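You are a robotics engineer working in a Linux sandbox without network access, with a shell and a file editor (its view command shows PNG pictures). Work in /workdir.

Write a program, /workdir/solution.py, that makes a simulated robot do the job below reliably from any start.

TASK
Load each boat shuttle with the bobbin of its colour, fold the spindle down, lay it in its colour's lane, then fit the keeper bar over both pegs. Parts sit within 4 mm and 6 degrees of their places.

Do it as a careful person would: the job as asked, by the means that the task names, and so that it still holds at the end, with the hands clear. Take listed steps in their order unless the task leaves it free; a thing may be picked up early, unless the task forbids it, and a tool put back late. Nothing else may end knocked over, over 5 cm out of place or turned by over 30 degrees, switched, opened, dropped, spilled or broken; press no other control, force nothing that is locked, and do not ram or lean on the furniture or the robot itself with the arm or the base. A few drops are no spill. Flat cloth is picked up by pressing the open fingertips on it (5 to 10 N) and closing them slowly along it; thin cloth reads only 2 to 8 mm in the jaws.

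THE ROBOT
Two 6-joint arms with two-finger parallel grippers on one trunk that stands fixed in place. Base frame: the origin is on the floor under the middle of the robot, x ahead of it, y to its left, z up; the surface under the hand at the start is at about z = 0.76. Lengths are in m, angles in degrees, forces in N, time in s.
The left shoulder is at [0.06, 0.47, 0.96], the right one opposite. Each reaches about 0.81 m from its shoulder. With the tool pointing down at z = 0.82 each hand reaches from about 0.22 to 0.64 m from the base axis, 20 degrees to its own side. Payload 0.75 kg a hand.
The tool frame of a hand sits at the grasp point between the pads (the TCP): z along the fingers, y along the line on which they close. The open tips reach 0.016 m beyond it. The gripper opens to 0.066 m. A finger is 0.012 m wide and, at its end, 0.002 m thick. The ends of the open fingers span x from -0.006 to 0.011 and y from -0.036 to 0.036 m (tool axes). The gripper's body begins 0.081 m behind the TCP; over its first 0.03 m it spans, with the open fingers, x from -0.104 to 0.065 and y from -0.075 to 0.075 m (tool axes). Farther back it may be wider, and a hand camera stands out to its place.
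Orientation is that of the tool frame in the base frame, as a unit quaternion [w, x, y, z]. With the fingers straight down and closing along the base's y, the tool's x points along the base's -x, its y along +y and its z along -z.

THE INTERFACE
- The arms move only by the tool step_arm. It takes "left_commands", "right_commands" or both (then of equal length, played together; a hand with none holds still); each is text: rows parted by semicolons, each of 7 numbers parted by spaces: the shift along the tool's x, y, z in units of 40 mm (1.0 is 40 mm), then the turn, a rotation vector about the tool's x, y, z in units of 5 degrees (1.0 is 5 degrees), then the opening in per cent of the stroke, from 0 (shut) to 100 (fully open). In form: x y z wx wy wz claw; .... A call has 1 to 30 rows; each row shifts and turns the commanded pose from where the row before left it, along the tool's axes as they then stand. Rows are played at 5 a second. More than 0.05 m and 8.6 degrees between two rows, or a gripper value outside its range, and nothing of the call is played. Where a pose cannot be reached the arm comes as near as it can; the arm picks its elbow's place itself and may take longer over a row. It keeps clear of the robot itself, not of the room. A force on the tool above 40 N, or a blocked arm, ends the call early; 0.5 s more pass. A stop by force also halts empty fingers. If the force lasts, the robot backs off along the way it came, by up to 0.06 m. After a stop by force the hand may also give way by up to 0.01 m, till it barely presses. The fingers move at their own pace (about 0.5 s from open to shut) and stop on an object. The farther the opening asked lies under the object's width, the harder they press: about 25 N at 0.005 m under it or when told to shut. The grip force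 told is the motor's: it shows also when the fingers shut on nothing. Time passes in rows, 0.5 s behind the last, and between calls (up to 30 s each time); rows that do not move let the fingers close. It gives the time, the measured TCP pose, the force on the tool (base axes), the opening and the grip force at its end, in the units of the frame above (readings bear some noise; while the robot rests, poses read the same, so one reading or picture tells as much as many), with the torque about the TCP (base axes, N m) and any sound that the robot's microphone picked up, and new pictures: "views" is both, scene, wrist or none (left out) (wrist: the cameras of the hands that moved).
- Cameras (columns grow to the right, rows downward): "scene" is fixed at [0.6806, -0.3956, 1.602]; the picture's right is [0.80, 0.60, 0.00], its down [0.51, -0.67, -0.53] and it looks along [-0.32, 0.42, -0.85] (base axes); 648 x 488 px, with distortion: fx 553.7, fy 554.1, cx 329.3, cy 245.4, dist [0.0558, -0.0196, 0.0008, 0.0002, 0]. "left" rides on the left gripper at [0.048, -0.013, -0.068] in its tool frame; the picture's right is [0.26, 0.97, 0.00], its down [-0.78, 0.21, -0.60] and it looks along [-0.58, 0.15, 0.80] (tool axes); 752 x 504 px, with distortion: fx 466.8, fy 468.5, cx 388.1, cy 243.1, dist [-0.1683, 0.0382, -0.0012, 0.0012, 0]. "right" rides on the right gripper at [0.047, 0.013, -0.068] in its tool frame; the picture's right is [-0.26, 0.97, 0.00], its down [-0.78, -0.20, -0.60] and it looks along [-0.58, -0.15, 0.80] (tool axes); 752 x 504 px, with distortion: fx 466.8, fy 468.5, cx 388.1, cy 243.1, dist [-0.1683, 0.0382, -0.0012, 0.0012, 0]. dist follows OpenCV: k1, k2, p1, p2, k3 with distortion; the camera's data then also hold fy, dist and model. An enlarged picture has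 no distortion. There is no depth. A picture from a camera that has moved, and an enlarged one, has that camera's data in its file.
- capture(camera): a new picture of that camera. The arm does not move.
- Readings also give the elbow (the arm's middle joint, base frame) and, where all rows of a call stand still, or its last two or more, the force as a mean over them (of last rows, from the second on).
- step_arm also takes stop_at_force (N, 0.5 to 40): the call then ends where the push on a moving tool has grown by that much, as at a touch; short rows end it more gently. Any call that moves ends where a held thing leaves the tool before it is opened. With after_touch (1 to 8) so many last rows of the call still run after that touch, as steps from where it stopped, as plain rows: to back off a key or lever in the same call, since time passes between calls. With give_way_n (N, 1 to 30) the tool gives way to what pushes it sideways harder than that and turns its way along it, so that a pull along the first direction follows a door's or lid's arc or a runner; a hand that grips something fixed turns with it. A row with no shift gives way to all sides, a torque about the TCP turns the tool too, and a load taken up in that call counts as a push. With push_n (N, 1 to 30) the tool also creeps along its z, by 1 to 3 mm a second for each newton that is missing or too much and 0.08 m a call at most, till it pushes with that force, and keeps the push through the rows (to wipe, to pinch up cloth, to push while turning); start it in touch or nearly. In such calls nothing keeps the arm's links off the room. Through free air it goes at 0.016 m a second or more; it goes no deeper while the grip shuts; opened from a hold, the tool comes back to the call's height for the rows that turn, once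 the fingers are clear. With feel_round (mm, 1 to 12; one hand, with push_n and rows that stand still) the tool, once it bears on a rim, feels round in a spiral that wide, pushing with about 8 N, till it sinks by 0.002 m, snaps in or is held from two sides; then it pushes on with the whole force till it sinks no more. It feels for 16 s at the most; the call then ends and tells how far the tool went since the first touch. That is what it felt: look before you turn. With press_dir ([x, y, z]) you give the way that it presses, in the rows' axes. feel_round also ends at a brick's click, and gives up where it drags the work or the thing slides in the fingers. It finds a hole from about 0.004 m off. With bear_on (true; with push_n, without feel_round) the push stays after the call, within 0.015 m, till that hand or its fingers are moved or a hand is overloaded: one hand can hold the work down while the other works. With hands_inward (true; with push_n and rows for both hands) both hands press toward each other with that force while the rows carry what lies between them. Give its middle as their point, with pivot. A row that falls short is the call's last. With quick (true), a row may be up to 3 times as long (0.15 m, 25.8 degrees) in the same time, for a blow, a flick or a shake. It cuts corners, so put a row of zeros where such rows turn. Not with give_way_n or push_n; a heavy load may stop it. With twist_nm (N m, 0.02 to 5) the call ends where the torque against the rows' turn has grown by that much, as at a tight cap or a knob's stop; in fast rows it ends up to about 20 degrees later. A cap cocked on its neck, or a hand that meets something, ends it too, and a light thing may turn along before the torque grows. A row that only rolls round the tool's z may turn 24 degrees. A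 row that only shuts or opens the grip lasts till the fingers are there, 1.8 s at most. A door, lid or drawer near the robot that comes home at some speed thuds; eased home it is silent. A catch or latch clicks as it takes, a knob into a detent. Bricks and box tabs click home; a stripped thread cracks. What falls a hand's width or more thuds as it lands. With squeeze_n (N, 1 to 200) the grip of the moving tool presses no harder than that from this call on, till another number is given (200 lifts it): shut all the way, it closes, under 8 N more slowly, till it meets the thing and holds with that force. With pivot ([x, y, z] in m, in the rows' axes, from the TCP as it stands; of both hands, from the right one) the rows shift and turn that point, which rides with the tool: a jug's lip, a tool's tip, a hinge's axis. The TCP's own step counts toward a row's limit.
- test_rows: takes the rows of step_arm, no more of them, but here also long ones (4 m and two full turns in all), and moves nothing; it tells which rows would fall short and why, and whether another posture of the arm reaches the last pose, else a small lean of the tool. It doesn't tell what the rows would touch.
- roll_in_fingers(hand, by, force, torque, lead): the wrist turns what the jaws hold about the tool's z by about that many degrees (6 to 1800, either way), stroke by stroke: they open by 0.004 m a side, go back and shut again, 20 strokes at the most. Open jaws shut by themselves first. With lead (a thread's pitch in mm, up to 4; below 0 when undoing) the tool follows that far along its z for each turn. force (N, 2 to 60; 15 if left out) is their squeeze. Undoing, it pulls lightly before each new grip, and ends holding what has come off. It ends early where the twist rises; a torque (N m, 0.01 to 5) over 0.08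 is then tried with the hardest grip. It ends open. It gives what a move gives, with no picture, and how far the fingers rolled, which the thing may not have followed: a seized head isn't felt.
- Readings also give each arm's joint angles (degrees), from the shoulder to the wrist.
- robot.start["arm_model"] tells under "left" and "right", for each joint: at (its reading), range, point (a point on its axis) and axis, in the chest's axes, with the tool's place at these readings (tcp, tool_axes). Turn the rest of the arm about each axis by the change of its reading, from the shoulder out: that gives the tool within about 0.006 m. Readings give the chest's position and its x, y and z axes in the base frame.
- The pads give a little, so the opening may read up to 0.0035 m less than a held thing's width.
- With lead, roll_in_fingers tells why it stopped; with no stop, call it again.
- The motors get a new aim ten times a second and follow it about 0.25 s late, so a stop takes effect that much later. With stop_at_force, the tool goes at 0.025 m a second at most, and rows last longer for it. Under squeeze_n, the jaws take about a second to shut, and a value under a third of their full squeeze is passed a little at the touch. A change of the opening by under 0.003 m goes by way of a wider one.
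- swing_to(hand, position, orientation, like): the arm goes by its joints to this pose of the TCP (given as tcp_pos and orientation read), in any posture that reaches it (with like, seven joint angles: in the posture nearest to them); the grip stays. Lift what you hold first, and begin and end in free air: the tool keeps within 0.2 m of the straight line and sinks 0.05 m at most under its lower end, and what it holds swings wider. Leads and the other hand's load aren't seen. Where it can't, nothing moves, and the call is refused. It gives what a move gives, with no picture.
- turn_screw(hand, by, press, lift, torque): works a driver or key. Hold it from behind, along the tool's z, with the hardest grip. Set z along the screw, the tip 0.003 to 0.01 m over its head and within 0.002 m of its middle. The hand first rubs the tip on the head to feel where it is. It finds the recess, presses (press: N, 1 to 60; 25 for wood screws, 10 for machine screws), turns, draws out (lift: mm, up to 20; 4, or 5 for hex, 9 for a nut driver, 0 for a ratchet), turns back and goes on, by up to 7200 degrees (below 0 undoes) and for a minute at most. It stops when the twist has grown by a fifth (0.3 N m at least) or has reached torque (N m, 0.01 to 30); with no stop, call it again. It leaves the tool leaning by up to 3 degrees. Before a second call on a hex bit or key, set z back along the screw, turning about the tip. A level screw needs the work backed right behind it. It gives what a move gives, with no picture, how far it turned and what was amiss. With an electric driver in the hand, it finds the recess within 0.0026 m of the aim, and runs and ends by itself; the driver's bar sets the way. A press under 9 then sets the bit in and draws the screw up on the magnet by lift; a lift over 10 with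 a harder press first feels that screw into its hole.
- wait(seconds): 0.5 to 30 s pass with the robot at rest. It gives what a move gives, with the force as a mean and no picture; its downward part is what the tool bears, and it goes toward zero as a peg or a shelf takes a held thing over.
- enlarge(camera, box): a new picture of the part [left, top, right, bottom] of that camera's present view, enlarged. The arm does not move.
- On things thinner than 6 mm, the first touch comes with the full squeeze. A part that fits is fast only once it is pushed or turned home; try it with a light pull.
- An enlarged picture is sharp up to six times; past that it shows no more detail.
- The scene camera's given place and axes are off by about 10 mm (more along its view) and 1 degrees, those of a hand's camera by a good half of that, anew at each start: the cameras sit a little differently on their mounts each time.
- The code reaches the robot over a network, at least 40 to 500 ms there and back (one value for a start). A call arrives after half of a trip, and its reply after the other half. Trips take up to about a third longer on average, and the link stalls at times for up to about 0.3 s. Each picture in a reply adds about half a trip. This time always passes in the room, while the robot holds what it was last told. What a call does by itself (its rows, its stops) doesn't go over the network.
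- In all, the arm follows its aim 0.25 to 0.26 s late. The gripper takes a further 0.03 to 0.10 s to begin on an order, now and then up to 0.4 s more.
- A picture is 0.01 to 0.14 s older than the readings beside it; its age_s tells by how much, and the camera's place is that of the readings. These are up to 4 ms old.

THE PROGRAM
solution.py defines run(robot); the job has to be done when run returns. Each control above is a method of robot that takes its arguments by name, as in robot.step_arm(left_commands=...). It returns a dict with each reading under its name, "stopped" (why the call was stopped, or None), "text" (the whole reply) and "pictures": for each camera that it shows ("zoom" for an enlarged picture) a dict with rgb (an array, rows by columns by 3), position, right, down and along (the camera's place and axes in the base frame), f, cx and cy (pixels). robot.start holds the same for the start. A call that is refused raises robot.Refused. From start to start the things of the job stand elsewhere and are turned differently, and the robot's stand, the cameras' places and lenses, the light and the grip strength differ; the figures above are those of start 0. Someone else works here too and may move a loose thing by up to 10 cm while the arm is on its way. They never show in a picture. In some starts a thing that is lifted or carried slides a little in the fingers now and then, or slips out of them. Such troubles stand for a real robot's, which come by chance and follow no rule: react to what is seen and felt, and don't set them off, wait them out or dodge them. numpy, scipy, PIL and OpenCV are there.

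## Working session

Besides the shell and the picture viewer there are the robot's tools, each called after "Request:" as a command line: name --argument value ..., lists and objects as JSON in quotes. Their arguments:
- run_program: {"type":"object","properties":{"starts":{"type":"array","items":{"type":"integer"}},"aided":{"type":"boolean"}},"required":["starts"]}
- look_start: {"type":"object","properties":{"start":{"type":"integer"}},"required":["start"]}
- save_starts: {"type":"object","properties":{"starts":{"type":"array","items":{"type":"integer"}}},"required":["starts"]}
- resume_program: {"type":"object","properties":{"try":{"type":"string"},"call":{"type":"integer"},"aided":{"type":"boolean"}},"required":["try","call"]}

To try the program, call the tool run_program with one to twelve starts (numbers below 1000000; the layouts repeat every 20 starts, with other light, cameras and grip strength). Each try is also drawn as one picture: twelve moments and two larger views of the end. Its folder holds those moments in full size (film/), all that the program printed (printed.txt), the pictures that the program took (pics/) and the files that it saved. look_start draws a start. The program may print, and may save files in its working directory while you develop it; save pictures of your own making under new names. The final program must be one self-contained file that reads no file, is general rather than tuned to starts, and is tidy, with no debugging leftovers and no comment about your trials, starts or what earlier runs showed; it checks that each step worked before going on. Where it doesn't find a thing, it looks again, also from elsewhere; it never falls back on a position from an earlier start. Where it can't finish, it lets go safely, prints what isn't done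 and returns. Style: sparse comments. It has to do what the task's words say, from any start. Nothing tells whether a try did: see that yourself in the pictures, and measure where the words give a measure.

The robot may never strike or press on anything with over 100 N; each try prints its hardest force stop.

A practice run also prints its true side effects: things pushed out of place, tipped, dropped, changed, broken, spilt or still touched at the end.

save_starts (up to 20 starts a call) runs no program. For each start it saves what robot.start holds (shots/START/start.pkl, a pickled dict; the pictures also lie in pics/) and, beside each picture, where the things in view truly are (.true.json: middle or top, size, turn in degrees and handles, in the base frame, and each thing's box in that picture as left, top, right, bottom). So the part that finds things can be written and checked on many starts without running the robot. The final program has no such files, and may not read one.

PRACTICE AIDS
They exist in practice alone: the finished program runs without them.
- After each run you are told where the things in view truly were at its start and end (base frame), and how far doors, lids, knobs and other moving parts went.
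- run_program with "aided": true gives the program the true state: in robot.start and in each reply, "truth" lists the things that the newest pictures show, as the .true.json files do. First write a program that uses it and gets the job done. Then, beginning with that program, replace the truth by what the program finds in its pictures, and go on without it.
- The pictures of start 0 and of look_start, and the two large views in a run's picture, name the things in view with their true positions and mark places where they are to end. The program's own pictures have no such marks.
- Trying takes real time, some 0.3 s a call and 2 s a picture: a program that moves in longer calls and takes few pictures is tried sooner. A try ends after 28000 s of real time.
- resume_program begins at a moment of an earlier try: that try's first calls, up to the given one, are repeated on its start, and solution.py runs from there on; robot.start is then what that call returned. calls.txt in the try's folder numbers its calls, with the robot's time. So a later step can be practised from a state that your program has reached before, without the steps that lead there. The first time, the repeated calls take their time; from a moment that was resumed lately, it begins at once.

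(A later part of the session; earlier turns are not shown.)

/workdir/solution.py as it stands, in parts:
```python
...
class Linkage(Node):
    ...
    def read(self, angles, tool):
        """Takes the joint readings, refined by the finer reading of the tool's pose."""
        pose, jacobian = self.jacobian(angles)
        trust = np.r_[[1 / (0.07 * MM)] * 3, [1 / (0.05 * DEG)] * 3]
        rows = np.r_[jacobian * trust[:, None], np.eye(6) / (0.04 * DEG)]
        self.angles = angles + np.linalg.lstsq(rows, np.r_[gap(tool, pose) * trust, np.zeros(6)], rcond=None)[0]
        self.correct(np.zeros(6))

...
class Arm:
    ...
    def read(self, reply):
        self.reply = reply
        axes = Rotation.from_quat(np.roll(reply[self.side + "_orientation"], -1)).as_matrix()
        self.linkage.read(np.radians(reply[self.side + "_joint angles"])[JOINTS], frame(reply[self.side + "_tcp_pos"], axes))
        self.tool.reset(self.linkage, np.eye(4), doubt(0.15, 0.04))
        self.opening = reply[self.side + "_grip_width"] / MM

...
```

```bash
cd /workdir; n=$(grep -n '^class World' solution.py | cut -d: -f1); cat dev/p6_plan.py dev/p7_job.py | grep -v '^ *note(' 
```

```text
# ---------------------------------------------------------------- keeping clear

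class Surroundings:
    """What an arm, with all that it holds, has to keep clear of. Distances are in mm."""

    def __init__(self, world, arm, spared=()):
        self.arm = arm
        parts = [p for p in world.parts if p.found and not any(p.rides_on(s) for s in (arm.tool, *spared))]
        others = [other.solids() for other in world.arms if other is not arm]
        self.solids = np.concatenate([carry(p.pose, p.solids) for p in parts] + others + world.fixtures)
        self.points = np.concatenate([carry(p.pose, p.skin) for p in parts] + [s.reshape(-1, 3) for s in others]
                                     + [skin(solids) for solids in world.fixtures])
        self.load = [carry(inverse(arm.tool.pose) @ p.pose, p.solids) for p in world.parts if p.rides_on(arm.tool)]

    def distances(self, solids):
        corners = solids.reshape(-1, 3)
        near = ((self.points > corners.min(0) - 0.04) & (self.points < corners.max(0) + 0.04)).all(1)
        return min(room(self.points[near], solids), room(corners, self.solids), corners[:, 2].min() - TABLE) / MM

    def clearance(self, angles, opening=None):
        """For the fingers and for the rest of the arm."""
        solids = self.arm.solids(angles, opening)
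        return self.distances(solids[:6]), min(self.distances(solids[6:]), (solids[6:, :, 2].min() - TABLE) / MM - 15)

    def least(self, angles):
        load = [self.distances(carry(self.arm.linkage.tool_at(angles), solids)) for solids in self.load]
        return min(*self.clearance(angles), *load)

    def route(self, goal):
        """The lowest clear way to the posture: up by the shoulder, across and down."""
        def tool(angles):
            return self.arm.linkage.tool_at(angles)

        def footprint(angles):
            return carry(tool(angles), lattice((-60, 60), (-20, 20), (0,)) * MM)[:, :2] / MM

        def needed(angles):
            """Only close to its ends may the way be as tight as they are."""
            return min(tight + 0.3 * max(0, length(footprint(angles) - marks).max() - 12) for marks, tight in ends)

        start = self.arm.angles
        ends = [(footprint(angles), self.least(angles) - 2) for angles in (start, goal)]
        for margin, lift in itertools.product((20, 8), (0, 15, 30, 50, 75, 110, 150, 200, 260)):
            top = min(tool(start)[2, 3], tool(goal)[2, 3]) / MM + lift
            corners = [start, *(angles - max(0, top - tool(angles)[2, 3] / MM) / 8 * DEG * np.eye(6)[1] for angles in (start, goal)), goal]
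            path = [start] + [angles for a, b in zip(corners, corners[1:])
                              for angles in np.linspace(a, b, int(np.abs(b - a).max() / (2 * DEG)) + 2)[1:]]
            if all(self.least(angles) >= min(margin, needed(angles)) for angles in DICE.permutation(path)):
                return path
        raise Setback(f"the {self.arm.side} arm finds no clear way")


# ---------------------------------------------------------------- handling

def backed(tool, distance=55):
    """The pose from which the tool comes in."""
    return frame(unit(Z - tool[:3, 2]) * distance * MM) @ tool


class Hands:
    """Getting about, looking, taking and leaving."""

    def __init__(self, robot):
        self.robot, self.world = robot, World(robot)
        self.left, self.right = self.world.arms
        self.calibrated, self.origins, self.whim = [], {}, 0
        self.berths = {arm: self.berth(arm) for arm in self.world.arms}

    # ------------------------------------------------------------ getting about

    def travel(self, arm, tool):
        angles = arm.posture(tool)
        if angles is None:
            raise Setback(f"the {arm.side} arm cannot reach")
        arm.follow(Surroundings(self.world, arm).route(angles), 20 if self.world.load_of(arm) else 32)

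    def berth(self, arm):
        """The resting pose that hides least of the table from the scene camera."""
        shoulder = arm.linkage.pivots[1]
        field = lattice(np.linspace(0.28, 0.56, 8), np.linspace(-0.32, 0.5, 22), (TABLE,))
        spots = [frame((*shoulder[:2], TABLE)) @ spin(-Z * inwards * DEG * np.sign(shoulder[1])) @ shift(reach, 0, height) @ pointing(0)
                 for reach, inwards, height in ((220, 0, 280), (150, 0, 380), (220, 45, 380))]
        return min(spots, key=lambda spot: hidden(self.world.scene_camera.pose[:3, 3], field, arm.solids(arm.posture(spot))).sum())

    def park(self, but=None):
        for arm, berth in self.berths.items():
            if arm is not but and length(gap(berth, arm.tool.pose)[:3]) > 40 * MM:
                self.travel(arm, berth)

    def cost(self, around, tool, opening, lift, margin=0):
        """How awkward a tool pose is, with the ways to it from behind and from lift mm above; infinite if it can't be had."""
        arm = around.arm
        angles = arm.posture(tool) if tool[2, 2] < -0.3 else None
        if angles is None:
            return np.inf
        postures = angles, arm.linkage.solve(raised(tool, lift), angles), arm.posture(backed(tool))
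        if any(posture is None for posture in postures):
            return np.inf
        fingers, body = around.clearance(angles, opening)
        if fingers < 0.5 + margin or body < 4 + margin:
            return np.inf
        slack = min(map(arm.linkage.slack, postures)) / DEG
        blind = hidden(self.world.scene_camera.pose[:3, 3], raised(tool, -40)[None, :3, 3], arm.solids(angles, opening))[0]
        return max(0, 20 - slack) + 2 * max(0, 4 - fingers) + max(0, 18 - body) + 6 * blind + abs(angles[5]) + abs(angles[3])

    def choose(self, arm, part, goals, lift):
        """The best grasp for taking the part and setting it at one of the goals, or None. Whim varies the choice."""
        around = Surroundings(self.world, arm, [part])
        options = [(penalty + DICE.uniform(0, self.whim) + self.cost(around, part.pose @ grasp, part.opening, 50), grasp)
                   for penalty, grasp in part.grasps()]
        least, best = np.inf, None
        for cost, grasp in sorted(options, key=lambda option: option[0]):
            if cost >= least:
                break
            cost += min(self.cost(around, goal @ end @ grasp, part.width + 8, lift) for goal in goals for end in part.ends)
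            if cost < least:
                least, best = cost, grasp
        return best

    def best_seat(self, arm, part, base, seats, lift):
        """The seat on base that the arm can best bring the held part to."""
        around = Surroundings(self.world, arm)
        costs = [self.cost(around, base.pose @ seat @ inverse(part.local), part.width + 5, lift, -2) for seat in seats]
        if np.isinf(min(costs)):
            self.put_away(arm)
            raise Setback(f"the {part.name} cannot be brought to its place as it was held")
        return seats[np.argmin(costs)]

    # ------------------------------------------------------------ finding things

    def aim_camera(self, arm, point, swing=0, tilt=0):
        """Turns the hand camera on a point, if it can; swing is the view's turn away from the arm's direction."""
        self.park(but=arm)
        ray = np.array((0.35, -0.35, 1) if self.world.load_of(arm) else (0, -0.2, 1))
        if not self.world.load_of(arm):
            arm.open_to(OPEN)
        target = carry(arm.camera.local, unit(ray) * 0.26)
        around = Surroundings(self.world, arm)
        for share, lean in itertools.product((1, 0.5), (0, 12, -12, 24, 36)):
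            azimuth = heading(point - arm.linkage.pivots[1]) + share * swing * DEG
            tool = frame(point) @ pointing(azimuth, (tilt + lean) * DEG) @ inverse(frame(target))
            angles = arm.posture(tool)
            if angles is not None and around.least(angles) > 30 and tool[2, 3] > TABLE + 0.12:
                self.travel(arm, tool)
                return True
        return False

    def nearest_arm(self, point):
        return min(self.world.arms, key=lambda arm: length(point - arm.linkage.pivots[1]))

    def look_at(self, point, parts):
        arm = self.nearest_arm(point)
        return self.world.glance(arm, *parts) if self.aim_camera(arm, point) else {}

    def calibrate(self, arm):
        """Shows the hand camera, from several sides, parts that the scene camera has just seen."""
        world = self.world
        if arm in self.calibrated:
            return
        self.find(world.rack)
        near = min((part for part in world.loose if part.found and part is not world.bar and not world.holder(part)),
                   key=lambda part: length(part.pose[:3, 3] - arm.linkage.pivots[1]))
        for part, swing, tilt in ((world.rack, 0, 10), (world.rack, 70, -10), (world.rack, -60, 0),
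                                  (near, 0, 0), (near, 70, -10), (near, -60, 15)):
            if self.aim_camera(arm, part.pose[:3, 3], swing, tilt):
                world.glance(arm, part, witnessed=world.scan(part))
        self.calibrated.append(arm)

    def looks(self, parts):
        """Ever more thorough looks for the parts; each gives those that it shows."""
        world = self.world

        def known():
            return (part for part in list(parts) if part in parts and part.found)

        for part in known():
            yield world.inspect(*[p for p in known() if length(p.pose[:3, 3] - part.pose[:3, 3]) < 0.12])
        self.park()
        yield world.scan(*parts)
        for part in known():
            yield world.inspect(part)
        for part in known():
            yield self.look_at(part.pose[:3, 3], parts)
        for part in parts:
            if part.parent is None or part.missed and not world.holder(part):
                world.leave(part)
                part.missed = True
        self.park()
        spots = sorted(lattice((0.36, 0.54), np.arange(-0.28, 0.5, 0.18), (TABLE,)), key=lambda spot: length(spot - parts[0].pose[:3, 3]))
        for spot in spots:
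            yield world.zoom(spot + lattice((-0.16, 0.16), (-0.16, 0.16), (0,)), *parts)
        for spot in spots:
            yield self.look_at(spot, parts)

    def find(self, *parts):
        missing = list(parts)
        for seen in itertools.chain([{}], self.looks(missing)):
            missing[:] = [part for part in missing if part not in seen]
            if not missing:
                return
        for part in missing:
            if part.parent is None:
                part.lose()
        raise Setback("cannot find the " + " or the ".join(part.name for part in missing))

    def find_upright(self, *parts):
        self.find(*parts)
        for part in parts:
            if part.quarter:
                raise Setback(f"the {part.name} lies overturned")

    def size_up(self, part):
        """A second view tells how high a fallen part lies and, if it is on its side, which way it faces."""
        if part.losses and not self.world.holder(part):
            part.loosen(doubt(8, 1))
            if part.quarter == 1:
                self.look_across(part, part.pose[:3, 3], part)
            else:
                self.look_at(part.pose[:3, 3], [part])
            self.find(part)

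    def look_across(self, part, point, *wanted):
        """Looks at the long side of the part till the last thing wanted shows."""
        arm = self.nearest_arm(point)
        across = ((heading(part.pose[:3, 0]) - heading(point - arm.linkage.pivots[1])) / DEG + 90) % 180
        for swing in sorted((across, across - 180), key=abs):
            if self.aim_camera(arm, point, swing, 25) and wanted[-1] in self.world.glance(arm, *wanted):
                return

    def watch(self, arm, *parts):
        """Looks with both cameras, and stops if a part is not where it should show."""
        seen = self.world.inspect(*parts)
        seen |= self.world.glance(arm, *parts, witnessed=seen)
        for part in parts:
            if part.missed and part not in seen and not self.world.holder(part):
                raise Setback(f"the {part.name} is not where it was")
        self.check_hold(arm)
        return seen

    # ------------------------------------------------------------ taking and leaving

    def check_hold(self, arm):
        part = self.world.load_of(arm)
        if part is not None and arm.opening < part.width - 6:
            self.world.leave(part)
            part.lose()
            raise Setback(f"the {part.name} slipped out of the fingers")

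    def pick(self, arm, part, base, seats, lift):
        """Takes the part so that it can be brought to one of the seats on base."""
        world = self.world
        self.calibrate(arm)
        self.park(but=arm)
        for _ in range(4):
            grasp = self.choose(arm, part, [base.pose @ seat for seat in seats], lift)
            if grasp is None:
                raise Setback(f"the {arm.side} hand finds no grasp on the {part.name}")
            planned = part.pose @ grasp
            arm.open_to(part.opening)
            self.travel(arm, backed(planned))
            if part not in self.watch(arm, part):
                raise Setback(f"the {part.name} does not show")
            if length(carry(part.pose @ grasp, np.eye(3) * 0.08) - carry(planned, np.eye(3) * 0.08)).max() < 10 * MM:
                break
        else:
            raise Setback(f"the {part.name} does not stay put")
        self.calibrated.remove(arm)
        arm.go(backed(part.pose @ grasp, 25), part.pose @ grasp, pace=14)
        world.glance(arm, part)
        if length(arm.miss(part.pose @ grasp, [0 * X]))[0] > 10:
            raise Setback(f"the fingers did not get round the {part.name}")
        arm.settle(part.pose @ grasp, 1.3, tries=3)
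        arm.grip(0)
        if not -5 < arm.opening - part.width < 2.5:
            arm.grip(part.opening)
            world.leave(part)
            part.lose()
            raise Setback(f"the fingers missed the {part.name}")
        self.calibrated.append(arm)
        if part.round:
            if part.pose[2, 2] > 0.9 and part.pose[2, 3] > TABLE + 5 * MM:
                world.fixtures.append(carry(frame((*part.pose[:2, 3], TABLE)), [post(0, 4, 0, 38), post(0, 25, 0, 12)]))
            if grasp[2, 2] > 0:
                part.local = part.local @ part.ends[1]
        self.origins[part] = part.pose
        world.clamp(part, arm)
        arm.go(raised(arm.tool.pose, 45 if part.round else 32), pace=12, free=False)
        world.glance(arm, part)
        self.check_hold(arm)

    def take(self, part, base, seats, lift):
        """Gets the part upright into the left hand, with the right one's help if need be."""
        self.find_upright(*[p for p in (base, part) if not self.world.holder(p)])
        self.size_up(part)
        self.park(but=self.left)
        if part.parent is not self.left.tool:
            if self.world.holder(part) or self.choose(self.left, part, [base.pose @ seat for seat in seats], lift) is None:
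                self.pass_over(part)
            self.pick(self.left, part, base, seats, lift)
        return self.best_seat(self.left, part, base, seats, lift)

    def turn_up(self, part):
        """Lets an overturned part topple on the table by a quarter turn or, for want of room, just moves it there."""
        world = self.world
        if not world.holder(part):
            self.find(part)
            self.size_up(part)
            if not part.quarter:
                return
            for rest, arm in itertools.product((part.toppling(), part.lying), world.arms):
                spots = sorted(self.table_spots(part, rest), key=lambda spot: length(spot[:3, 3] - self.left.linkage.pivots[1]))
                spots = spots[::len(spots) // 30 + 1]
                self.park(but=arm)
                if spots and self.choose(arm, part, spots, 40) is not None:
                    break
            else:
                raise Setback(f"no hand can turn the {part.name} up")
            self.pick(arm, part, world.rack, inverse(world.rack.pose) @ spots, 40)
        self.set_down(world.holder(part), part, *(self.table_spots(part, rest) for rest in (part.toppling(), part.lying)))
        part.lose()
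        self.find(part)

    def pass_over(self, part):
        """The right hand sets the part on the rack, where both hands reach."""
        rack, spots = self.world.rack, self.rack_spots(part)
        if not spots:
            raise Setback(f"the left hand finds no grasp on the {part.name}")
        if part.parent is not self.right.tool:
            self.pick(self.right, part, rack, spots, 40)
        self.set_down(self.right, part, [rack.pose @ spot for spot in spots])
        self.park(but=self.left)
        self.find(part)

    def rack_spots(self, part, colours=COLOURS):
        """A bobbin stands in an empty lane of these colours; the bar lies on the laid shuttles."""
        world, rack = self.world, self.world.rack
        laid = [colour for colour in COLOURS if world.is_seated(world.shuttles[colour])]
        if not rack.found or isinstance(part, Shuttle) or part.quarter:
            return []
        if part.round:
            return [shift(rack.lanes[colour], y, rack.floor) @ spin(Z * azimuth * DEG)
                    for colour in colours if colour not in laid for y in (-60, 60) for azimuth in range(0, 360, 45)]

        def is_borne(spot):
            points = carry(spot, np.outer(np.arange(-100, 101, 4), X) * MM) / MM
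            borne = (np.abs(points[:, :1] - [rack.lanes[colour] for colour in laid]) < 13).any(1) & (np.abs(points[:, 1]) < 75)
            return borne[:19].any() and borne[-19:].any() and room(carry(spot, part.skin), rack.solids[1:]) > 10 * MM

        return list(filter(is_borne, [shift(x, y, rack.floor + 26.4) @ spin(Z * yaw * DEG)
                                      for x in (-56, -28, 0, 28, 56) for y in (-35, 0, 35) for yaw in range(0, 360, 15)]))

    def table_spots(self, part, rest):
        """Free places amid those where parts first lay."""
        bench, solids = ConvexHull(np.concatenate(self.world.bench)), self.world.solids_but(part)
        places = lattice(*[np.arange(low, high, 0.025) for low, high in zip(bench.min_bound, bench.max_bound)], (TABLE,))
        spots = [frame(place) @ spin(Z * yaw * DEG) @ rest for place in places for yaw in range(0, 360, 30)]

        def depth(points):
            return -(points.reshape(-1, 3)[:, :2] @ bench.equations[:, :2].T + bench.equations[:, 2]).max()

        return [spot for spot in spots if depth(spot[:3, 3]) > 45 * MM and depth(carry(spot, part.solids)) > 0
                and room(carry(spot, part.skin), solids) > 15 * MM]

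    def set_down(self, arm, part, *choices):
        """Leaves the part at the handiest spot of the first list that has one."""
        self.park(but=arm)
        around = Surroundings(self.world, arm)
        for spots in choices:
            costs = [self.cost(around, raised(spot @ inverse(part.local), 7), part.width + 9, 40)
                     + 40 * length(spot[:3, 3] - self.left.linkage.pivots[1]) for spot in spots]
            if min(costs, default=np.inf) < np.inf:
                break
        else:
            raise Setback(f"there is no room to set the {part.name} down")
        spot = spots[np.argmin(costs)]
        self.travel(arm, raised(spot @ inverse(part.local), 30))
        self.watch(arm, part)
        arm.go(raised(spot @ inverse(part.local), 6), pace=12)
        arm.go(raised(spot @ inverse(part.local), -0.5), pace=5, free=False)
        self.release(arm, part)

    def put_away(self, arm):
        part = self.world.load_of(arm)
        on_rack = [self.world.rack.pose @ spot for spot in self.rack_spots(part, [part.colour])]
        self.set_down(arm, part, on_rack, self.table_spots(part, part.lying), [] if part.round else [self.origins[part]])

    def release(self, arm, part, base=None):
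        """If one finger lies over the part, it stays close and first draws off level, which topples the part."""
        self.check_hold(arm)
        sideways = abs(arm.tool.pose[2, 1]) > 0.5
        arm.grip(part.width + (3 if sideways else 9))
        self.world.leave(part, base)
        if sideways:
            arm.go(frame(-35 * MM * unit(arm.tool.pose[:3, 2] * (1, 1, 0))) @ arm.tool.pose, pace=7)
        arm.go(backed(arm.tool.pose, 50), pace=14)

    def recover(self):
        """Gets the hands clear and looks at everything anew."""
        world = self.world
        world.upset = True
        for arm in world.arms:
            with suppress(Setback):
                self.check_hold(arm)
            part = world.load_of(arm)
            for height in (100, 60, 30):
                away = raised(arm.tool.pose, height) if part else backed(arm.tool.pose, height)
                if arm.tool.pose[2, 3] < TABLE + 0.19 and arm.line([away]):
                    arm.go(away, pace=12, free=False)
                    break
        self.park()
        world.scan(*world.loose)
        for spindle in world.spindles.values():
            spindle.missed = True
```

```bash
cd /workdir; cat dev/p8_steps.py; grep -n '^ *note(' dev/p[0-9]*.py
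```

```text
# ---------------------------------------------------------------- the job

Step = namedtuple("Step", "action part words")


class Job(Hands):
    def load(self, bobbin):
        world, arm = self.world, self.left
        spindle, shuttle = world.spindles[bobbin.colour], world.shuttles[bobbin.colour]
        self.find_upright(shuttle)
        if spindle.missed:
            world.inspect(shuttle, spindle)
            self.look_across(shuttle, carry(shuttle.pose, np.array([-35, 0, 55]) * MM), shuttle, spindle)
            note("gauged", spindle.angle)
        seat = self.take(bobbin, shuttle, [spindle.local @ seat for seat in spindle.seats()], 95)

        def at(depth):
            return shuttle.pose @ seat @ shift(z=spindle.tip - spindle.collar - depth) @ inverse(bobbin.local)

        self.approach(arm, lambda: at(-20), shuttle, bobbin)
        arm.go(at(-5))
        self.watch(arm, shuttle, bobbin)
        mouth = [bobbin.local[:3, 3]]
        arm.settle(at(-3), 1, mouth)
        arm.creep(at(7), mouth, free=False)
        for depth in (7, 25, 55, 84):
            if depth > 7:
                arm.go(at(depth), pace=8, free=False)
            note("depth", depth, arm.miss(at(depth), mouth), arm.reply["left_contact_force"])
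            if arm.miss(at(depth), mouth)[0, 2] > 5.5:
                raise Setback(f"the {bobbin.name} does not slide on")
        world.inspect(shuttle, bobbin)
        if length(arm.miss(at(84), mouth))[0] > 6 or shuttle.missed:
            raise Setback(f"the {bobbin.name} missed its spindle")
        self.release(arm, bobbin, spindle)
        world.thread(bobbin, spindle, shift(z=spindle.collar))
        spindle.loosen(spindle.free_play / 4)
        self.find(shuttle, bobbin)
        note("seat", bobbin.local[:3, 3] / MM, spindle.angle)

    def fold(self, spindle):
        """Pushes the spindle down. If it is down or nearly so, also strokes the bobbin towards the hinge."""
        world, arm = self.world, self.left
        bobbin, shuttle = world.bobbins[spindle.colour], world.shuttles[spindle.colour]
        self.find_upright(shuttle)
        self.find(shuttle, bobbin)
        self.park(but=arm)
        around, start = Surroundings(world, arm, [shuttle]), spindle.angle

        def touch(angle, hold, off=0):
            """Tool pose with the leading corner of the fingertips on the bobbin's back."""
            corner = (shuttle.hinge @ spin(Y * angle * DEG) @ shift(-9.5 - off, 0, 78))[:3, 3]
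            return shuttle.pose @ frame(corner) @ hold

        holds = [(abs(tilt) / 4, spin(-Y * tilt * DEG) @ shift(-6, 0, 16) @ half @ pointing(0))
                 for tilt in (0, 15, -15, 30, -30) for half in HALF_TURNS]
        cost, hold = min(((penalty + self.cost(around, touch(start, hold, 14), 7, 35) + self.cost(around, touch(90, hold), 7, 35), hold)
                          for penalty, hold in holds), key=lambda option: option[0])
        if np.isinf(cost):
            raise Setback(f"the {spindle.name} is out of reach")
        arm.open_to(7)
        self.approach(arm, lambda: raised(touch(start, hold, 14), 35), shuttle, bobbin)
        arm.go(touch(start, hold, 12))
        arm.settle(touch(start, hold, 12), 2, tries=2)
        last = min(max(start, spindle.propped) + 6, 93) if bobbin.off_collar > 5 else 93
        ends = [end for end in (30, 65) if end > start] + [last]
        for begin, end in zip([start, *ends], ends):
            arm.go(*[touch(angle, hold) for angle in np.linspace(begin, end, 5)], pace=8, free=False)
            spindle.set_angle(min(end, 90), 15)
            if end < last:
                world.inspect(shuttle, bobbin)
            note("fold", end, spindle.angle, arm.miss(touch(end, hold), [0 * X]), arm.reply["left_contact_force"])
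        if start >= 75:
            note("stroke from", _at := arm.tool.pose[:3, 3])
            arm.go(frame(-(20 * shuttle.pose[:3, 0] + 2.5 * Z) * MM) @ arm.tool.pose, pace=6, free=False)
            bobbin.loosen(bobbin.play)
            note("stroked", (arm.tool.pose[:3, 3] - _at) / MM, arm.reply["left_contact_force"])
        arm.go(raised(arm.tool.pose, 60))
        self.find(shuttle, bobbin)
        note("folded", spindle.angle, bobbin.local[:3, 3] / MM)

    def lay(self, shuttle):
        world, arm, rack = self.world, self.left, self.world.rack
        others = [carry(p.pose, p.solids) for p in world.loose if p.found and p is not rack and not p.rides_on(shuttle)]
        if room(carry(rack.pose @ rack.seats(shuttle)[0], shuttle.skin), np.concatenate([NOTHING, *others])) < 0:
            raise Setback(f"something lies in the {shuttle.colour} lane")
        seat = self.take(shuttle, rack, rack.seats(shuttle), 50)

        def at(aside, height, lean=1):
            """With lean, one corner of the hull hangs lowest; aside is the shift towards that corner."""
            return (rack.pose @ seat @ shift(aside, aside, height) @ spin(lean * DEG * np.array([-9, 1.6, 0]))
                    @ inverse(shuttle.local))

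        self.approach(arm, lambda: at(0, 45, 0), rack, shuttle)
        arm.go(at(-2.5, 16))
        self.watch(arm, rack, shuttle)
        ends = carry(shuttle.local, np.array([(-70, 0, 0), (70, 0, 0)]) * MM)
        arm.settle(at(-2.5, 13), 1.3, ends, tries=3)
        for stage in ((-2.5, 7), (2, 7), (2, 3, 0.3), (0.5, -0.5, 0)):
            if len(stage) == 2:
                arm.creep(at(*stage), ends, free=False)
            else:
                arm.go(at(*stage), pace=5, free=False)
            note("stage", stage, untwist(inverse(rack.pose @ seat) @ shuttle.pose) / np.repeat([MM, DEG], 3), arm.reply["left_contact_force"])
        world.inspect(rack, shuttle)
        note("held", untwist(inverse(rack.pose @ seat) @ shuttle.pose) / np.repeat([MM, DEG], 3))
        self.release(arm, shuttle, rack)
        world.glance(arm, rack, shuttle)
        bobbin = world.bobbins[shuttle.colour]
        self.find(rack, shuttle, bobbin)
        note("laid", untwist(inverse(seat) @ shuttle.local) / np.repeat([MM, DEG], 3), bobbin.off_collar)
        for _ in range(2):
            if bobbin.rides_on(shuttle) and bobbin.off_collar > 2.5:
                self.fold(bobbin.parent)

    def fit_bar(self, bar):
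        world, arm, rack = self.world, self.left, self.world.rack
        seat = self.take(bar, rack, rack.seats(bar), 50)

        def at(height):
            return rack.pose @ shift(z=height) @ seat @ inverse(bar.local)

        self.approach(arm, lambda: at(38), rack, bar)
        arm.go(at(26))
        self.watch(arm, rack, bar)
        holes = carry(bar.local, np.outer(rack.pegs, X) * MM)
        arm.settle(at(24), 0.9, holes)
        arm.creep(at(14), holes, free=False)
        for height in (14, 0.5):
            if height < 14:
                arm.go(at(height), pace=5, free=False)
            note("height", height, arm.miss(at(height), holes).ravel(), arm.reply["left_contact_force"])
            if arm.miss(at(height), holes)[:, 2].mean() > 5:
                raise Setback("the bar does not slide over the pegs")
        self.release(arm, bar, rack)
        world.thread(bar, rack, seat)
        world.glance(arm, rack, bar)
        self.find(rack, bar)
        note("bar", untwist(inverse(seat) @ bar.local) / np.repeat([MM, DEG], 3))

    def approach(self, arm, tool, *parts):
        """Travels to the pose that tool() gives, again if the parts turn out to lie elsewhere."""
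        for _ in range(3):
            planned = tool()
            self.travel(arm, planned)
            self.watch(arm, *parts)
            if length(gap(tool(), planned)[:3]) < 12 * MM and length(gap(tool(), planned)[3:]) < 10 * DEG:
                return
        raise Setback(f"the {parts[0].name} does not stay put")

    # ------------------------------------------------------------ what is done

    def undone(self):
        """The next step for each colour, and for the bar."""
        world, steps = self.world, []
        for colour in COLOURS:
            bobbin, spindle, shuttle = world.bobbins[colour], world.spindles[colour], world.shuttles[colour]
            if shuttle.quarter:
                steps.append(Step(self.turn_up, shuttle, f"turn the {shuttle.name} off its {('side', 'deck')[shuttle.quarter - 1]}"))
            elif bobbin.parent is not spindle:
                steps.append(Step(self.load, bobbin, f"load the {shuttle.name}"))
            elif spindle.angle < 86.5:
                steps.append(Step(self.fold, spindle, f"fold the {spindle.name} down"))
            elif not world.is_seated(shuttle):
                steps.append(Step(self.lay, shuttle, f"lay the {shuttle.name} in its lane"))
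        if world.bar.quarter:
            steps.append(Step(self.turn_up, world.bar, "turn the keeper bar off its side"))
        elif not world.is_seated(world.bar):
            steps.append(Step(self.fit_bar, world.bar, "fit the keeper bar"))
        return steps

    def next_step(self, tries):
        """What is in a hand comes first and the bar last; a step that keeps failing waits for the others.
        Things are taken in an order in which none is carried over the others."""
        def rank(step):
            towards = self.world.rack.pose[:3, 3] if step.action == self.lay else self.left.linkage.pivots[1]
            return (not self.world.holder(step.part), tries[step] // 2,
                    (self.turn_up, self.fold, self.load, self.lay, self.fit_bar).index(step.action),
                    length(step.part.pose[:3, 3] - towards))

        steps = self.undone()
        if not steps or steps[-1].part is not self.world.bar:
            return None
        return min([step for step in steps[:-1] or steps if tries[step] < TRIES], key=rank, default=None)

    def perform(self, step):
        for arm in self.world.arms:
            if self.world.load_of(arm) not in (None, step.part):
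                self.put_away(arm)
        step.action(step.part)

    def attempt(self, action, *arguments):
        try:
            action(*arguments)
            return True
        except (Setback, self.robot.Refused) as trouble:
            print(f"Setback: {trouble}")
            return False

    def survey(self):
        """With the hands out of the way, looks at all parts."""
        world = self.world
        self.park()
        seen = world.scan(*world.loose)
        for group in (world.shuttles.values(), [world.bar, *world.bobbins.values()]):
            parts = [part for part in (world.rack, *group) if part.found]
            seen |= world.inspect(*parts) if parts else {}
        self.find(*[part for part in world.loose if part not in seen])

    def work(self):
        world, tries = self.world, Counter()
        self.attempt(self.survey)
        for arm in (self.right, self.left):
            self.attempt(self.calibrate, arm)
        while step := self.next_step(tries):
            self.whim = 8 * max(tries[step] - 1, 0)
            tries[step] += 1
            if not self.attempt(self.perform, step):
                any(self.attempt(self.recover) for _ in range(2))
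            if not self.next_step(tries):
                for arm in world.arms:
                    any(not world.load_of(arm) or self.attempt(self.put_away, arm) for _ in range(3))
                self.attempt(self.survey)
        words = [step.words for step in self.undone()]
        print("Not done: " + "; ".join(words) if words else "All three shuttles are loaded and laid, and the bar is fitted.")


def run(robot):
    Job(robot).work()
dev/p8_steps.py:16:            note("gauged", spindle.angle)
dev/p8_steps.py:31:            note("depth", depth, arm.miss(at(depth), mouth), arm.reply["left_contact_force"])
dev/p8_steps.py:41:        note("seat", bobbin.local[:3, 3] / MM, spindle.angle)
dev/p8_steps.py:74:            note("fold", end, spindle.angle, arm.miss(touch(end, hold), [0 * X]), arm.reply["left_contact_force"])
dev/p8_steps.py:76:            note("stroke from", _at := arm.tool.pose[:3, 3])
dev/p8_steps.py:79:            note("stroked", (arm.tool.pose[:3, 3] - _at) / MM, arm.reply["left_contact_force"])
dev/p8_steps.py:82:        note("folded", spindle.angle, bobbin.local[:3, 3] / MM)
dev/p8_steps.py:106:            note("stage", stage, untwist(inverse(rack.pose @ seat) @ shuttle.pose) / np.repeat([MM, DEG], 3), arm.reply["left_contact_force"])
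dev/p8_steps.py:108:        note("held", untwist(inverse(rack.pose @ seat) @ shuttle.pose) / np.repeat([MM, DEG], 3))
dev/p8_steps.py:113:        note("laid", untwist(inverse(seat) @ shuttle.local) / np.repeat([MM, DEG], 3), bobbin.off_collar)
dev/p8_steps.py:134:            note("height", height, arm.miss(at(height), holes).ravel(), arm.reply["left_contact_force"])
dev/p8_steps.py:141:        note("bar", untwist(inverse(seat) @ bar.local) / np.repeat([MM, DEG], 3))
```

```bash
cd /workdir; python3 - <<'E'
import ast,re,collections
src=open('solution.py').read(); t=ast.parse(src)
names=collections.Counter(re.findall(r'[A-Za-z_][A-Za-z_0-9]*',src))
print('once:',[n.name for n in ast.walk(t) if isinstance(n,(ast.FunctionDef,ast.ClassDef)) and names[n.name]<2])
loads={n.id for n in ast.walk(t) if isinstance(n,ast.Name) and isinstance(n.ctx,ast.Load)}|{n.attr for n in ast.walk(t) if isinstance(n,ast.Attribute) and isinstance(n.ctx,ast.Load)}
print('stored, never read:',sorted({(n.id if isinstance(n,ast.Name) else n.attr) for n in ast.walk(t) if isinstance(n,(ast.Name,ast.Attribute)) and isinstance(n.ctx,ast.Store)}-loads))
for f in ast.walk(t):
    if isinstance(f,ast.FunctionDef):
        l={n.id for n in ast.walk(f) if isinstance(n,ast.Name) and isinstance(n.ctx,ast.Load)}
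        s={n.id for n in ast.walk(f) if isinstance(n,ast.Name) and isinstance(n.ctx,ast.Store)}|{a.arg for a in f.args.args}
        u=s-l-{'_','self'}
        if u: print(f.name,f.lineno,u)
for n in ast.walk(t):
    if isinstance(n,(ast.Import,ast.ImportFrom)):
        for a in n.names:
            if (a.asname or a.name) not in loads: print('unused import',a.name)
L=[len(l) for l in src.splitlines()]
print('lines',len(L),'max',max(L),'>120',sum(x>120 for x in L),'>130',sum(x>130 for x in L),'>140',sum(x>140 for x in L))
E
grep -nE 'open\(|truth|pickle|imwrite|time\.' solution.py; grep -n '#' solution.py
```

```text
once: ['run']
stored, never read: ['_']
lines 1887 max 145 >120 50 >130 16 >140 2
686:        A lost part is sought round the place where it was lost, more widely each time."""
29:# ---------------------------------------------------------------- geometry
128:# ---------------------------------------------------------------- convex solids of eight corners
187:# ---------------------------------------------------------------- the filter
274:# ---------------------------------------------------------------- the parts, in mm from the bottom centre
568:# ---------------------------------------------------------------- pictures
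770:# ---------------------------------------------------------------- arms
1039:# ---------------------------------------------------------------- what is where
1078:    # ------------------------------------------------------------ changes of hold
1122:    # ------------------------------------------------------------ taking pictures
1143:    # ------------------------------------------------------------ reading them
1256:# ---------------------------------------------------------------- keeping clear
1308:# ---------------------------------------------------------------- handling
1324:    # ------------------------------------------------------------ getting about
1384:    # ------------------------------------------------------------ finding things
1495:    # ------------------------------------------------------------ taking and leaving
1671:# ---------------------------------------------------------------- the job
1809:    # ------------------------------------------------------------ what is done
```

```bash
cd /workdir; awk 'length>120 && !/^ *note\(/ {print FILENAME":"FNR": "length": "$0}' dev/p[0-9]_*.py; cat dev/ed.py
```

```text
dev/p1_base.py:144: 130:     return np.array([(x, side * half, z) for x, half in ((x0, half0), (x1, half1)) for side in (-1, 1) for z in (0, height)]) * MM
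dev/p2_parts.py:106: 121:     for normal, distance, half in ((X, half_x, half_y), (-X, half_x, half_y), (Y, half_y, half_x), (-Y, half_y, half_x)):
dev/p2_parts.py:203: 124:         for x, tilt, azimuth, bite in itertools.product((0, -26, 26, -50, 50), (0, -10, 10, -20, 20, -28), (0, 180), bites):
dev/p2_parts.py:215: 135:         yield self.own(np.r_[lattice(along, ends * self.width / 4, inside), lattice(ends * (self.half - 7), (-2, 2), inside)]), tint, 1
dev/p2_parts.py:221: 123:     solids = np.array([block(-61, 51, 14.5, 18, 0, 26), block(-61, 51, -18, -14.5, 0, 26), block(-70, -61, -18, 18, 0, 26),
dev/p2_parts.py:251: 121:         yield np.r_[lattice((-88, -63, 57, 88), (0,), (26,)), lattice((-45, -15, 15, 45), (-16, 16), (26,))], "wood", 0.7
dev/p2_parts.py:255: 123:     """Its frame lies in the hinge, with z along the rod. A bobbin that has slid outwards leaves it propped on the deck."""
dev/p2_parts.py:334: 125:         seat = shift(self.lanes[part.colour], 0, self.floor) @ spin(Z * np.pi / 2) if part.colour else shift(z=self.shoulder)
dev/p2_parts.py:355: 130:             felt, dots = lattice((x - 9, x + 9), (-85, -40, 0, 40, 85), (12,)), lattice((x - 3, x + 3), (-77, -71, 71, 77), (36,))
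dev/p2_parts.py:374: 132:             yield ring(x, z, 4.9, 16), "hole", unit(eye - (x, 0, z))[2] * np.sign(z - 7) > 0.2 and not isinstance(self.parent, Rack)
dev/p3_view.py:125: 137:             rays = self.rays(DICE.permutation(np.argwhere(self.tints[TINTS.index(tint)] > 0))[:count, ::-1]) @ self.camera.pose[:3, :3].T
dev/p3_view.py:128: 141:             rays = rays[(np.abs(spots - (0.48, 0.1)) < (0.25, 0.62)).all(1) & (length(spots - part.pose[:2, 3]) < (0.45 * part.losses or 2))]
dev/p3_view.py:133: 124:                 trials[:, :3, 3] = eye + DICE.choice(rays, share) * (eye[2] - TABLE - rest[2, 3] - offsets[:, 2:]) - offsets
dev/p3_view.py:142: 122:             rows.append(np.c_[edge[0] * MM, edge[1], edge[2], np.tile([*weights, contrast == "hole"], (len(edge[0]), 1))][
dev/p3_view.py:186: 122:                 weights = there / (1 + (misses[0] / (0.25 * reach)) ** 2) / (0.25 * reach) ** 2 * min(1, 40 / len(points))
dev/p4_arm.py:143: 125:         self.linkage.read(np.radians(reply[self.side + "_joint angles"])[JOINTS], frame(reply[self.side + "_tcp_pos"], axes))
dev/p4_arm.py:186: 131:         seed[5] += untwist(inverse(self.linkage.tool_at(seed)) @ goal)[5] * np.sign(self.linkage.axes[5] @ self.linkage.end[:3, 2])
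dev/p5_world.py:47: 127:         across = unit(np.cross(local[:3, 2], np.cross(Y, local[:3, 2]))) if part.round else local[:3, 1] * np.sign(local[1, 1])
dev/p5_world.py:66: 126:         rest = min(part.rests, key=lambda rest: abs(abs(rest[2, 2]) - abs(pose[2, 2])) + abs(TABLE + rest[2, 3] - pose[2, 3]))
dev/p5_world.py:72: 136:             part.reset(None, level, doubt((30, 30, 8 if part.losses else 3), (3, 3, 0)) if standing else doubt((8, 30, 30), (20, 6, 0)))
dev/p5_world.py:73: 137:         elif part is not self.rack and room(carry(level, part.skin) * (1, 1, 0) + Z * (TABLE + 8 * MM), self.solids_but(part)) < -4 * MM:
dev/p5_world.py:112: 121:         view, seen = View(picture, camera, self.arm_solids(camera), np.median(self.tans[camera]), self.casts[camera]), {}
dev/p5_world.py:139: 135:         """A surprise means that the part or its base has moved or, if the scene camera denies that, that the arm is ill calibrated."""
dev/p5_world.py:143: 122:             if witness and sighting.share < 0.8 or not wanted and (sighting.hits < 60 or camera is not self.scene_camera):
dev/p5_world.py:177: 127:         """Looks all over the picture for a fit that scores over least; close views also for a lost part that is overturned."""
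dev/p5_world.py:186: 132:             best = self.best_fit(view, part, itertools.product([guess @ flip for guess in guesses for flip in part.flips], (4, 10)),
dev/p5_world.py:189: 145:                 best = self.best_fit(view, part, [(best.pose @ move, 4) for move in (*part.flips, *part.lookalikes())], spread, solids, likeness)
dev/p5_world.py:190: 130:             if best and best.score > least and best.hits >= 0.35 * part.edge_count and self.is_credible(view, part, best, solids):
dev/p5_world.py:200: 125:         """An overturned part has few marks: it must not lie inside another, and needs good tints if its holes don't show."""
dev/p5_world.py:212: 121:             if likeness is None and sighting.share > 0.85 and (sighting.hits > part.edge_count / 2 or self.holder(part)):
dev/p5_world.py:214: 129:             return sighting.share > part.least_share and view.likeness(part, sighting.pose[None], solids)[0] > (likeness or 0.05)
dev/p6_plan.py:47: 139:             corners = [start, *(angles - max(0, top - tool(angles)[2, 3] / MM) / 8 * DEG * np.eye(6)[1] for angles in (start, goal)), goal]
dev/p7_job.py:31: 136:         spots = [frame((*shoulder[:2], TABLE)) @ spin(-Z * inwards * DEG * np.sign(shoulder[1])) @ shift(reach, 0, height) @ pointing(0)
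dev/p7_job.py:33: 131:         return min(spots, key=lambda spot: hidden(self.world.scene_camera.pose[:3, 3], field, arm.solids(arm.posture(spot))).sum())
dev/p7_job.py:41: 126:         """How awkward a tool pose is, with the ways to it from behind and from lift mm above; infinite if it can't be had."""
dev/p7_job.py:53: 123:         blind = hidden(self.world.scene_camera.pose[:3, 3], raised(tool, -40)[None, :3, 3], arm.solids(angles, opening))[0]
dev/p7_job.py:54: 125:         return max(0, 20 - slack) + 2 * max(0, 4 - fingers) + max(0, 18 - body) + 6 * blind + abs(angles[5]) + abs(angles[3])
dev/p7_job.py:59: 121:         options = [(penalty + DICE.uniform(0, self.whim) + self.cost(around, part.pose @ grasp, part.opening, 50), grasp)
dev/p7_job.py:65: 123:             cost += min(self.cost(around, goal @ end @ grasp, part.width + 8, lift) for goal in goals for end in part.ends)
dev/p7_job.py:139: 138:         spots = sorted(lattice((0.36, 0.54), np.arange(-0.28, 0.5, 0.18), (TABLE,)), key=lambda spot: length(spot - parts[0].pose[:3, 3]))
dev/p7_job.py:247: 123:             if self.world.holder(part) or self.choose(self.left, part, [base.pose @ seat for seat in seats], lift) is None:
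dev/p7_job.py:261: 128:                 spots = sorted(self.table_spots(part, rest), key=lambda spot: length(spot[:3, 3] - self.left.linkage.pivots[1]))
dev/p7_job.py:269: 122:         self.set_down(world.holder(part), part, *(self.table_spots(part, rest) for rest in (part.toppling(), part.lying)))
dev/p7_job.py:296: 127:             borne = (np.abs(points[:, :1] - [rack.lanes[colour] for colour in laid]) < 13).any(1) & (np.abs(points[:, 1]) < 75)
dev/p7_job.py:300: 122:                                       for x in (-56, -28, 0, 28, 56) for y in (-35, 0, 35) for yaw in range(0, 360, 15)]))
dev/p7_job.py:305: 121:         places = lattice(*[np.arange(low, high, 0.025) for low, high in zip(bench.min_bound, bench.max_bound)], (TABLE,))
dev/p7_job.py:335: 121:         self.set_down(arm, part, on_rack, self.table_spots(part, part.lying), [] if part.round else [self.origins[part]])
dev/p8_steps.py:59: 136:         cost, hold = min(((penalty + self.cost(around, touch(start, hold, 14), 7, 35) + self.cost(around, touch(90, hold), 7, 35), hold)
dev/p8_steps.py:161: 133:                 steps.append(Step(self.turn_up, shuttle, f"turn the {shuttle.name} off its {('side', 'deck')[shuttle.quarter - 1]}"))
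dev/p8_steps.py:227: 125:         print("Not done: " + "; ".join(words) if words else "All three shuttles are loaded and laid, and the bar is fitted.")
def sub(f,a,b,n=1):
    f='/workdir/dev/'+{1:'p1_base',2:'p2_parts',3:'p3_view',4:'p4_arm',5:'p5_world',6:'p6_plan',7:'p7_job'}.get(f,f)+'.py'
    s=open(f).read(); assert s.count(a)>=1,(f,a); assert n==0 or s.count(a)==1,('multiple',a); open(f,'w').write(s.replace(a,b))
def between(f,a,b,new):
    f='/workdir/dev/'+{1:'p1_base',2:'p2_parts',3:'p3_view',4:'p4_arm',5:'p5_world',6:'p6_plan',7:'p7_job'}.get(f,f)+'.py'
    s=open(f).read(); assert s.count(a)==1,(s.count(a),a); i=s.index(a); j=s.index(b,i+1) if b else len(s); open(f,'w').write(s[:i]+new+s[j:])
```

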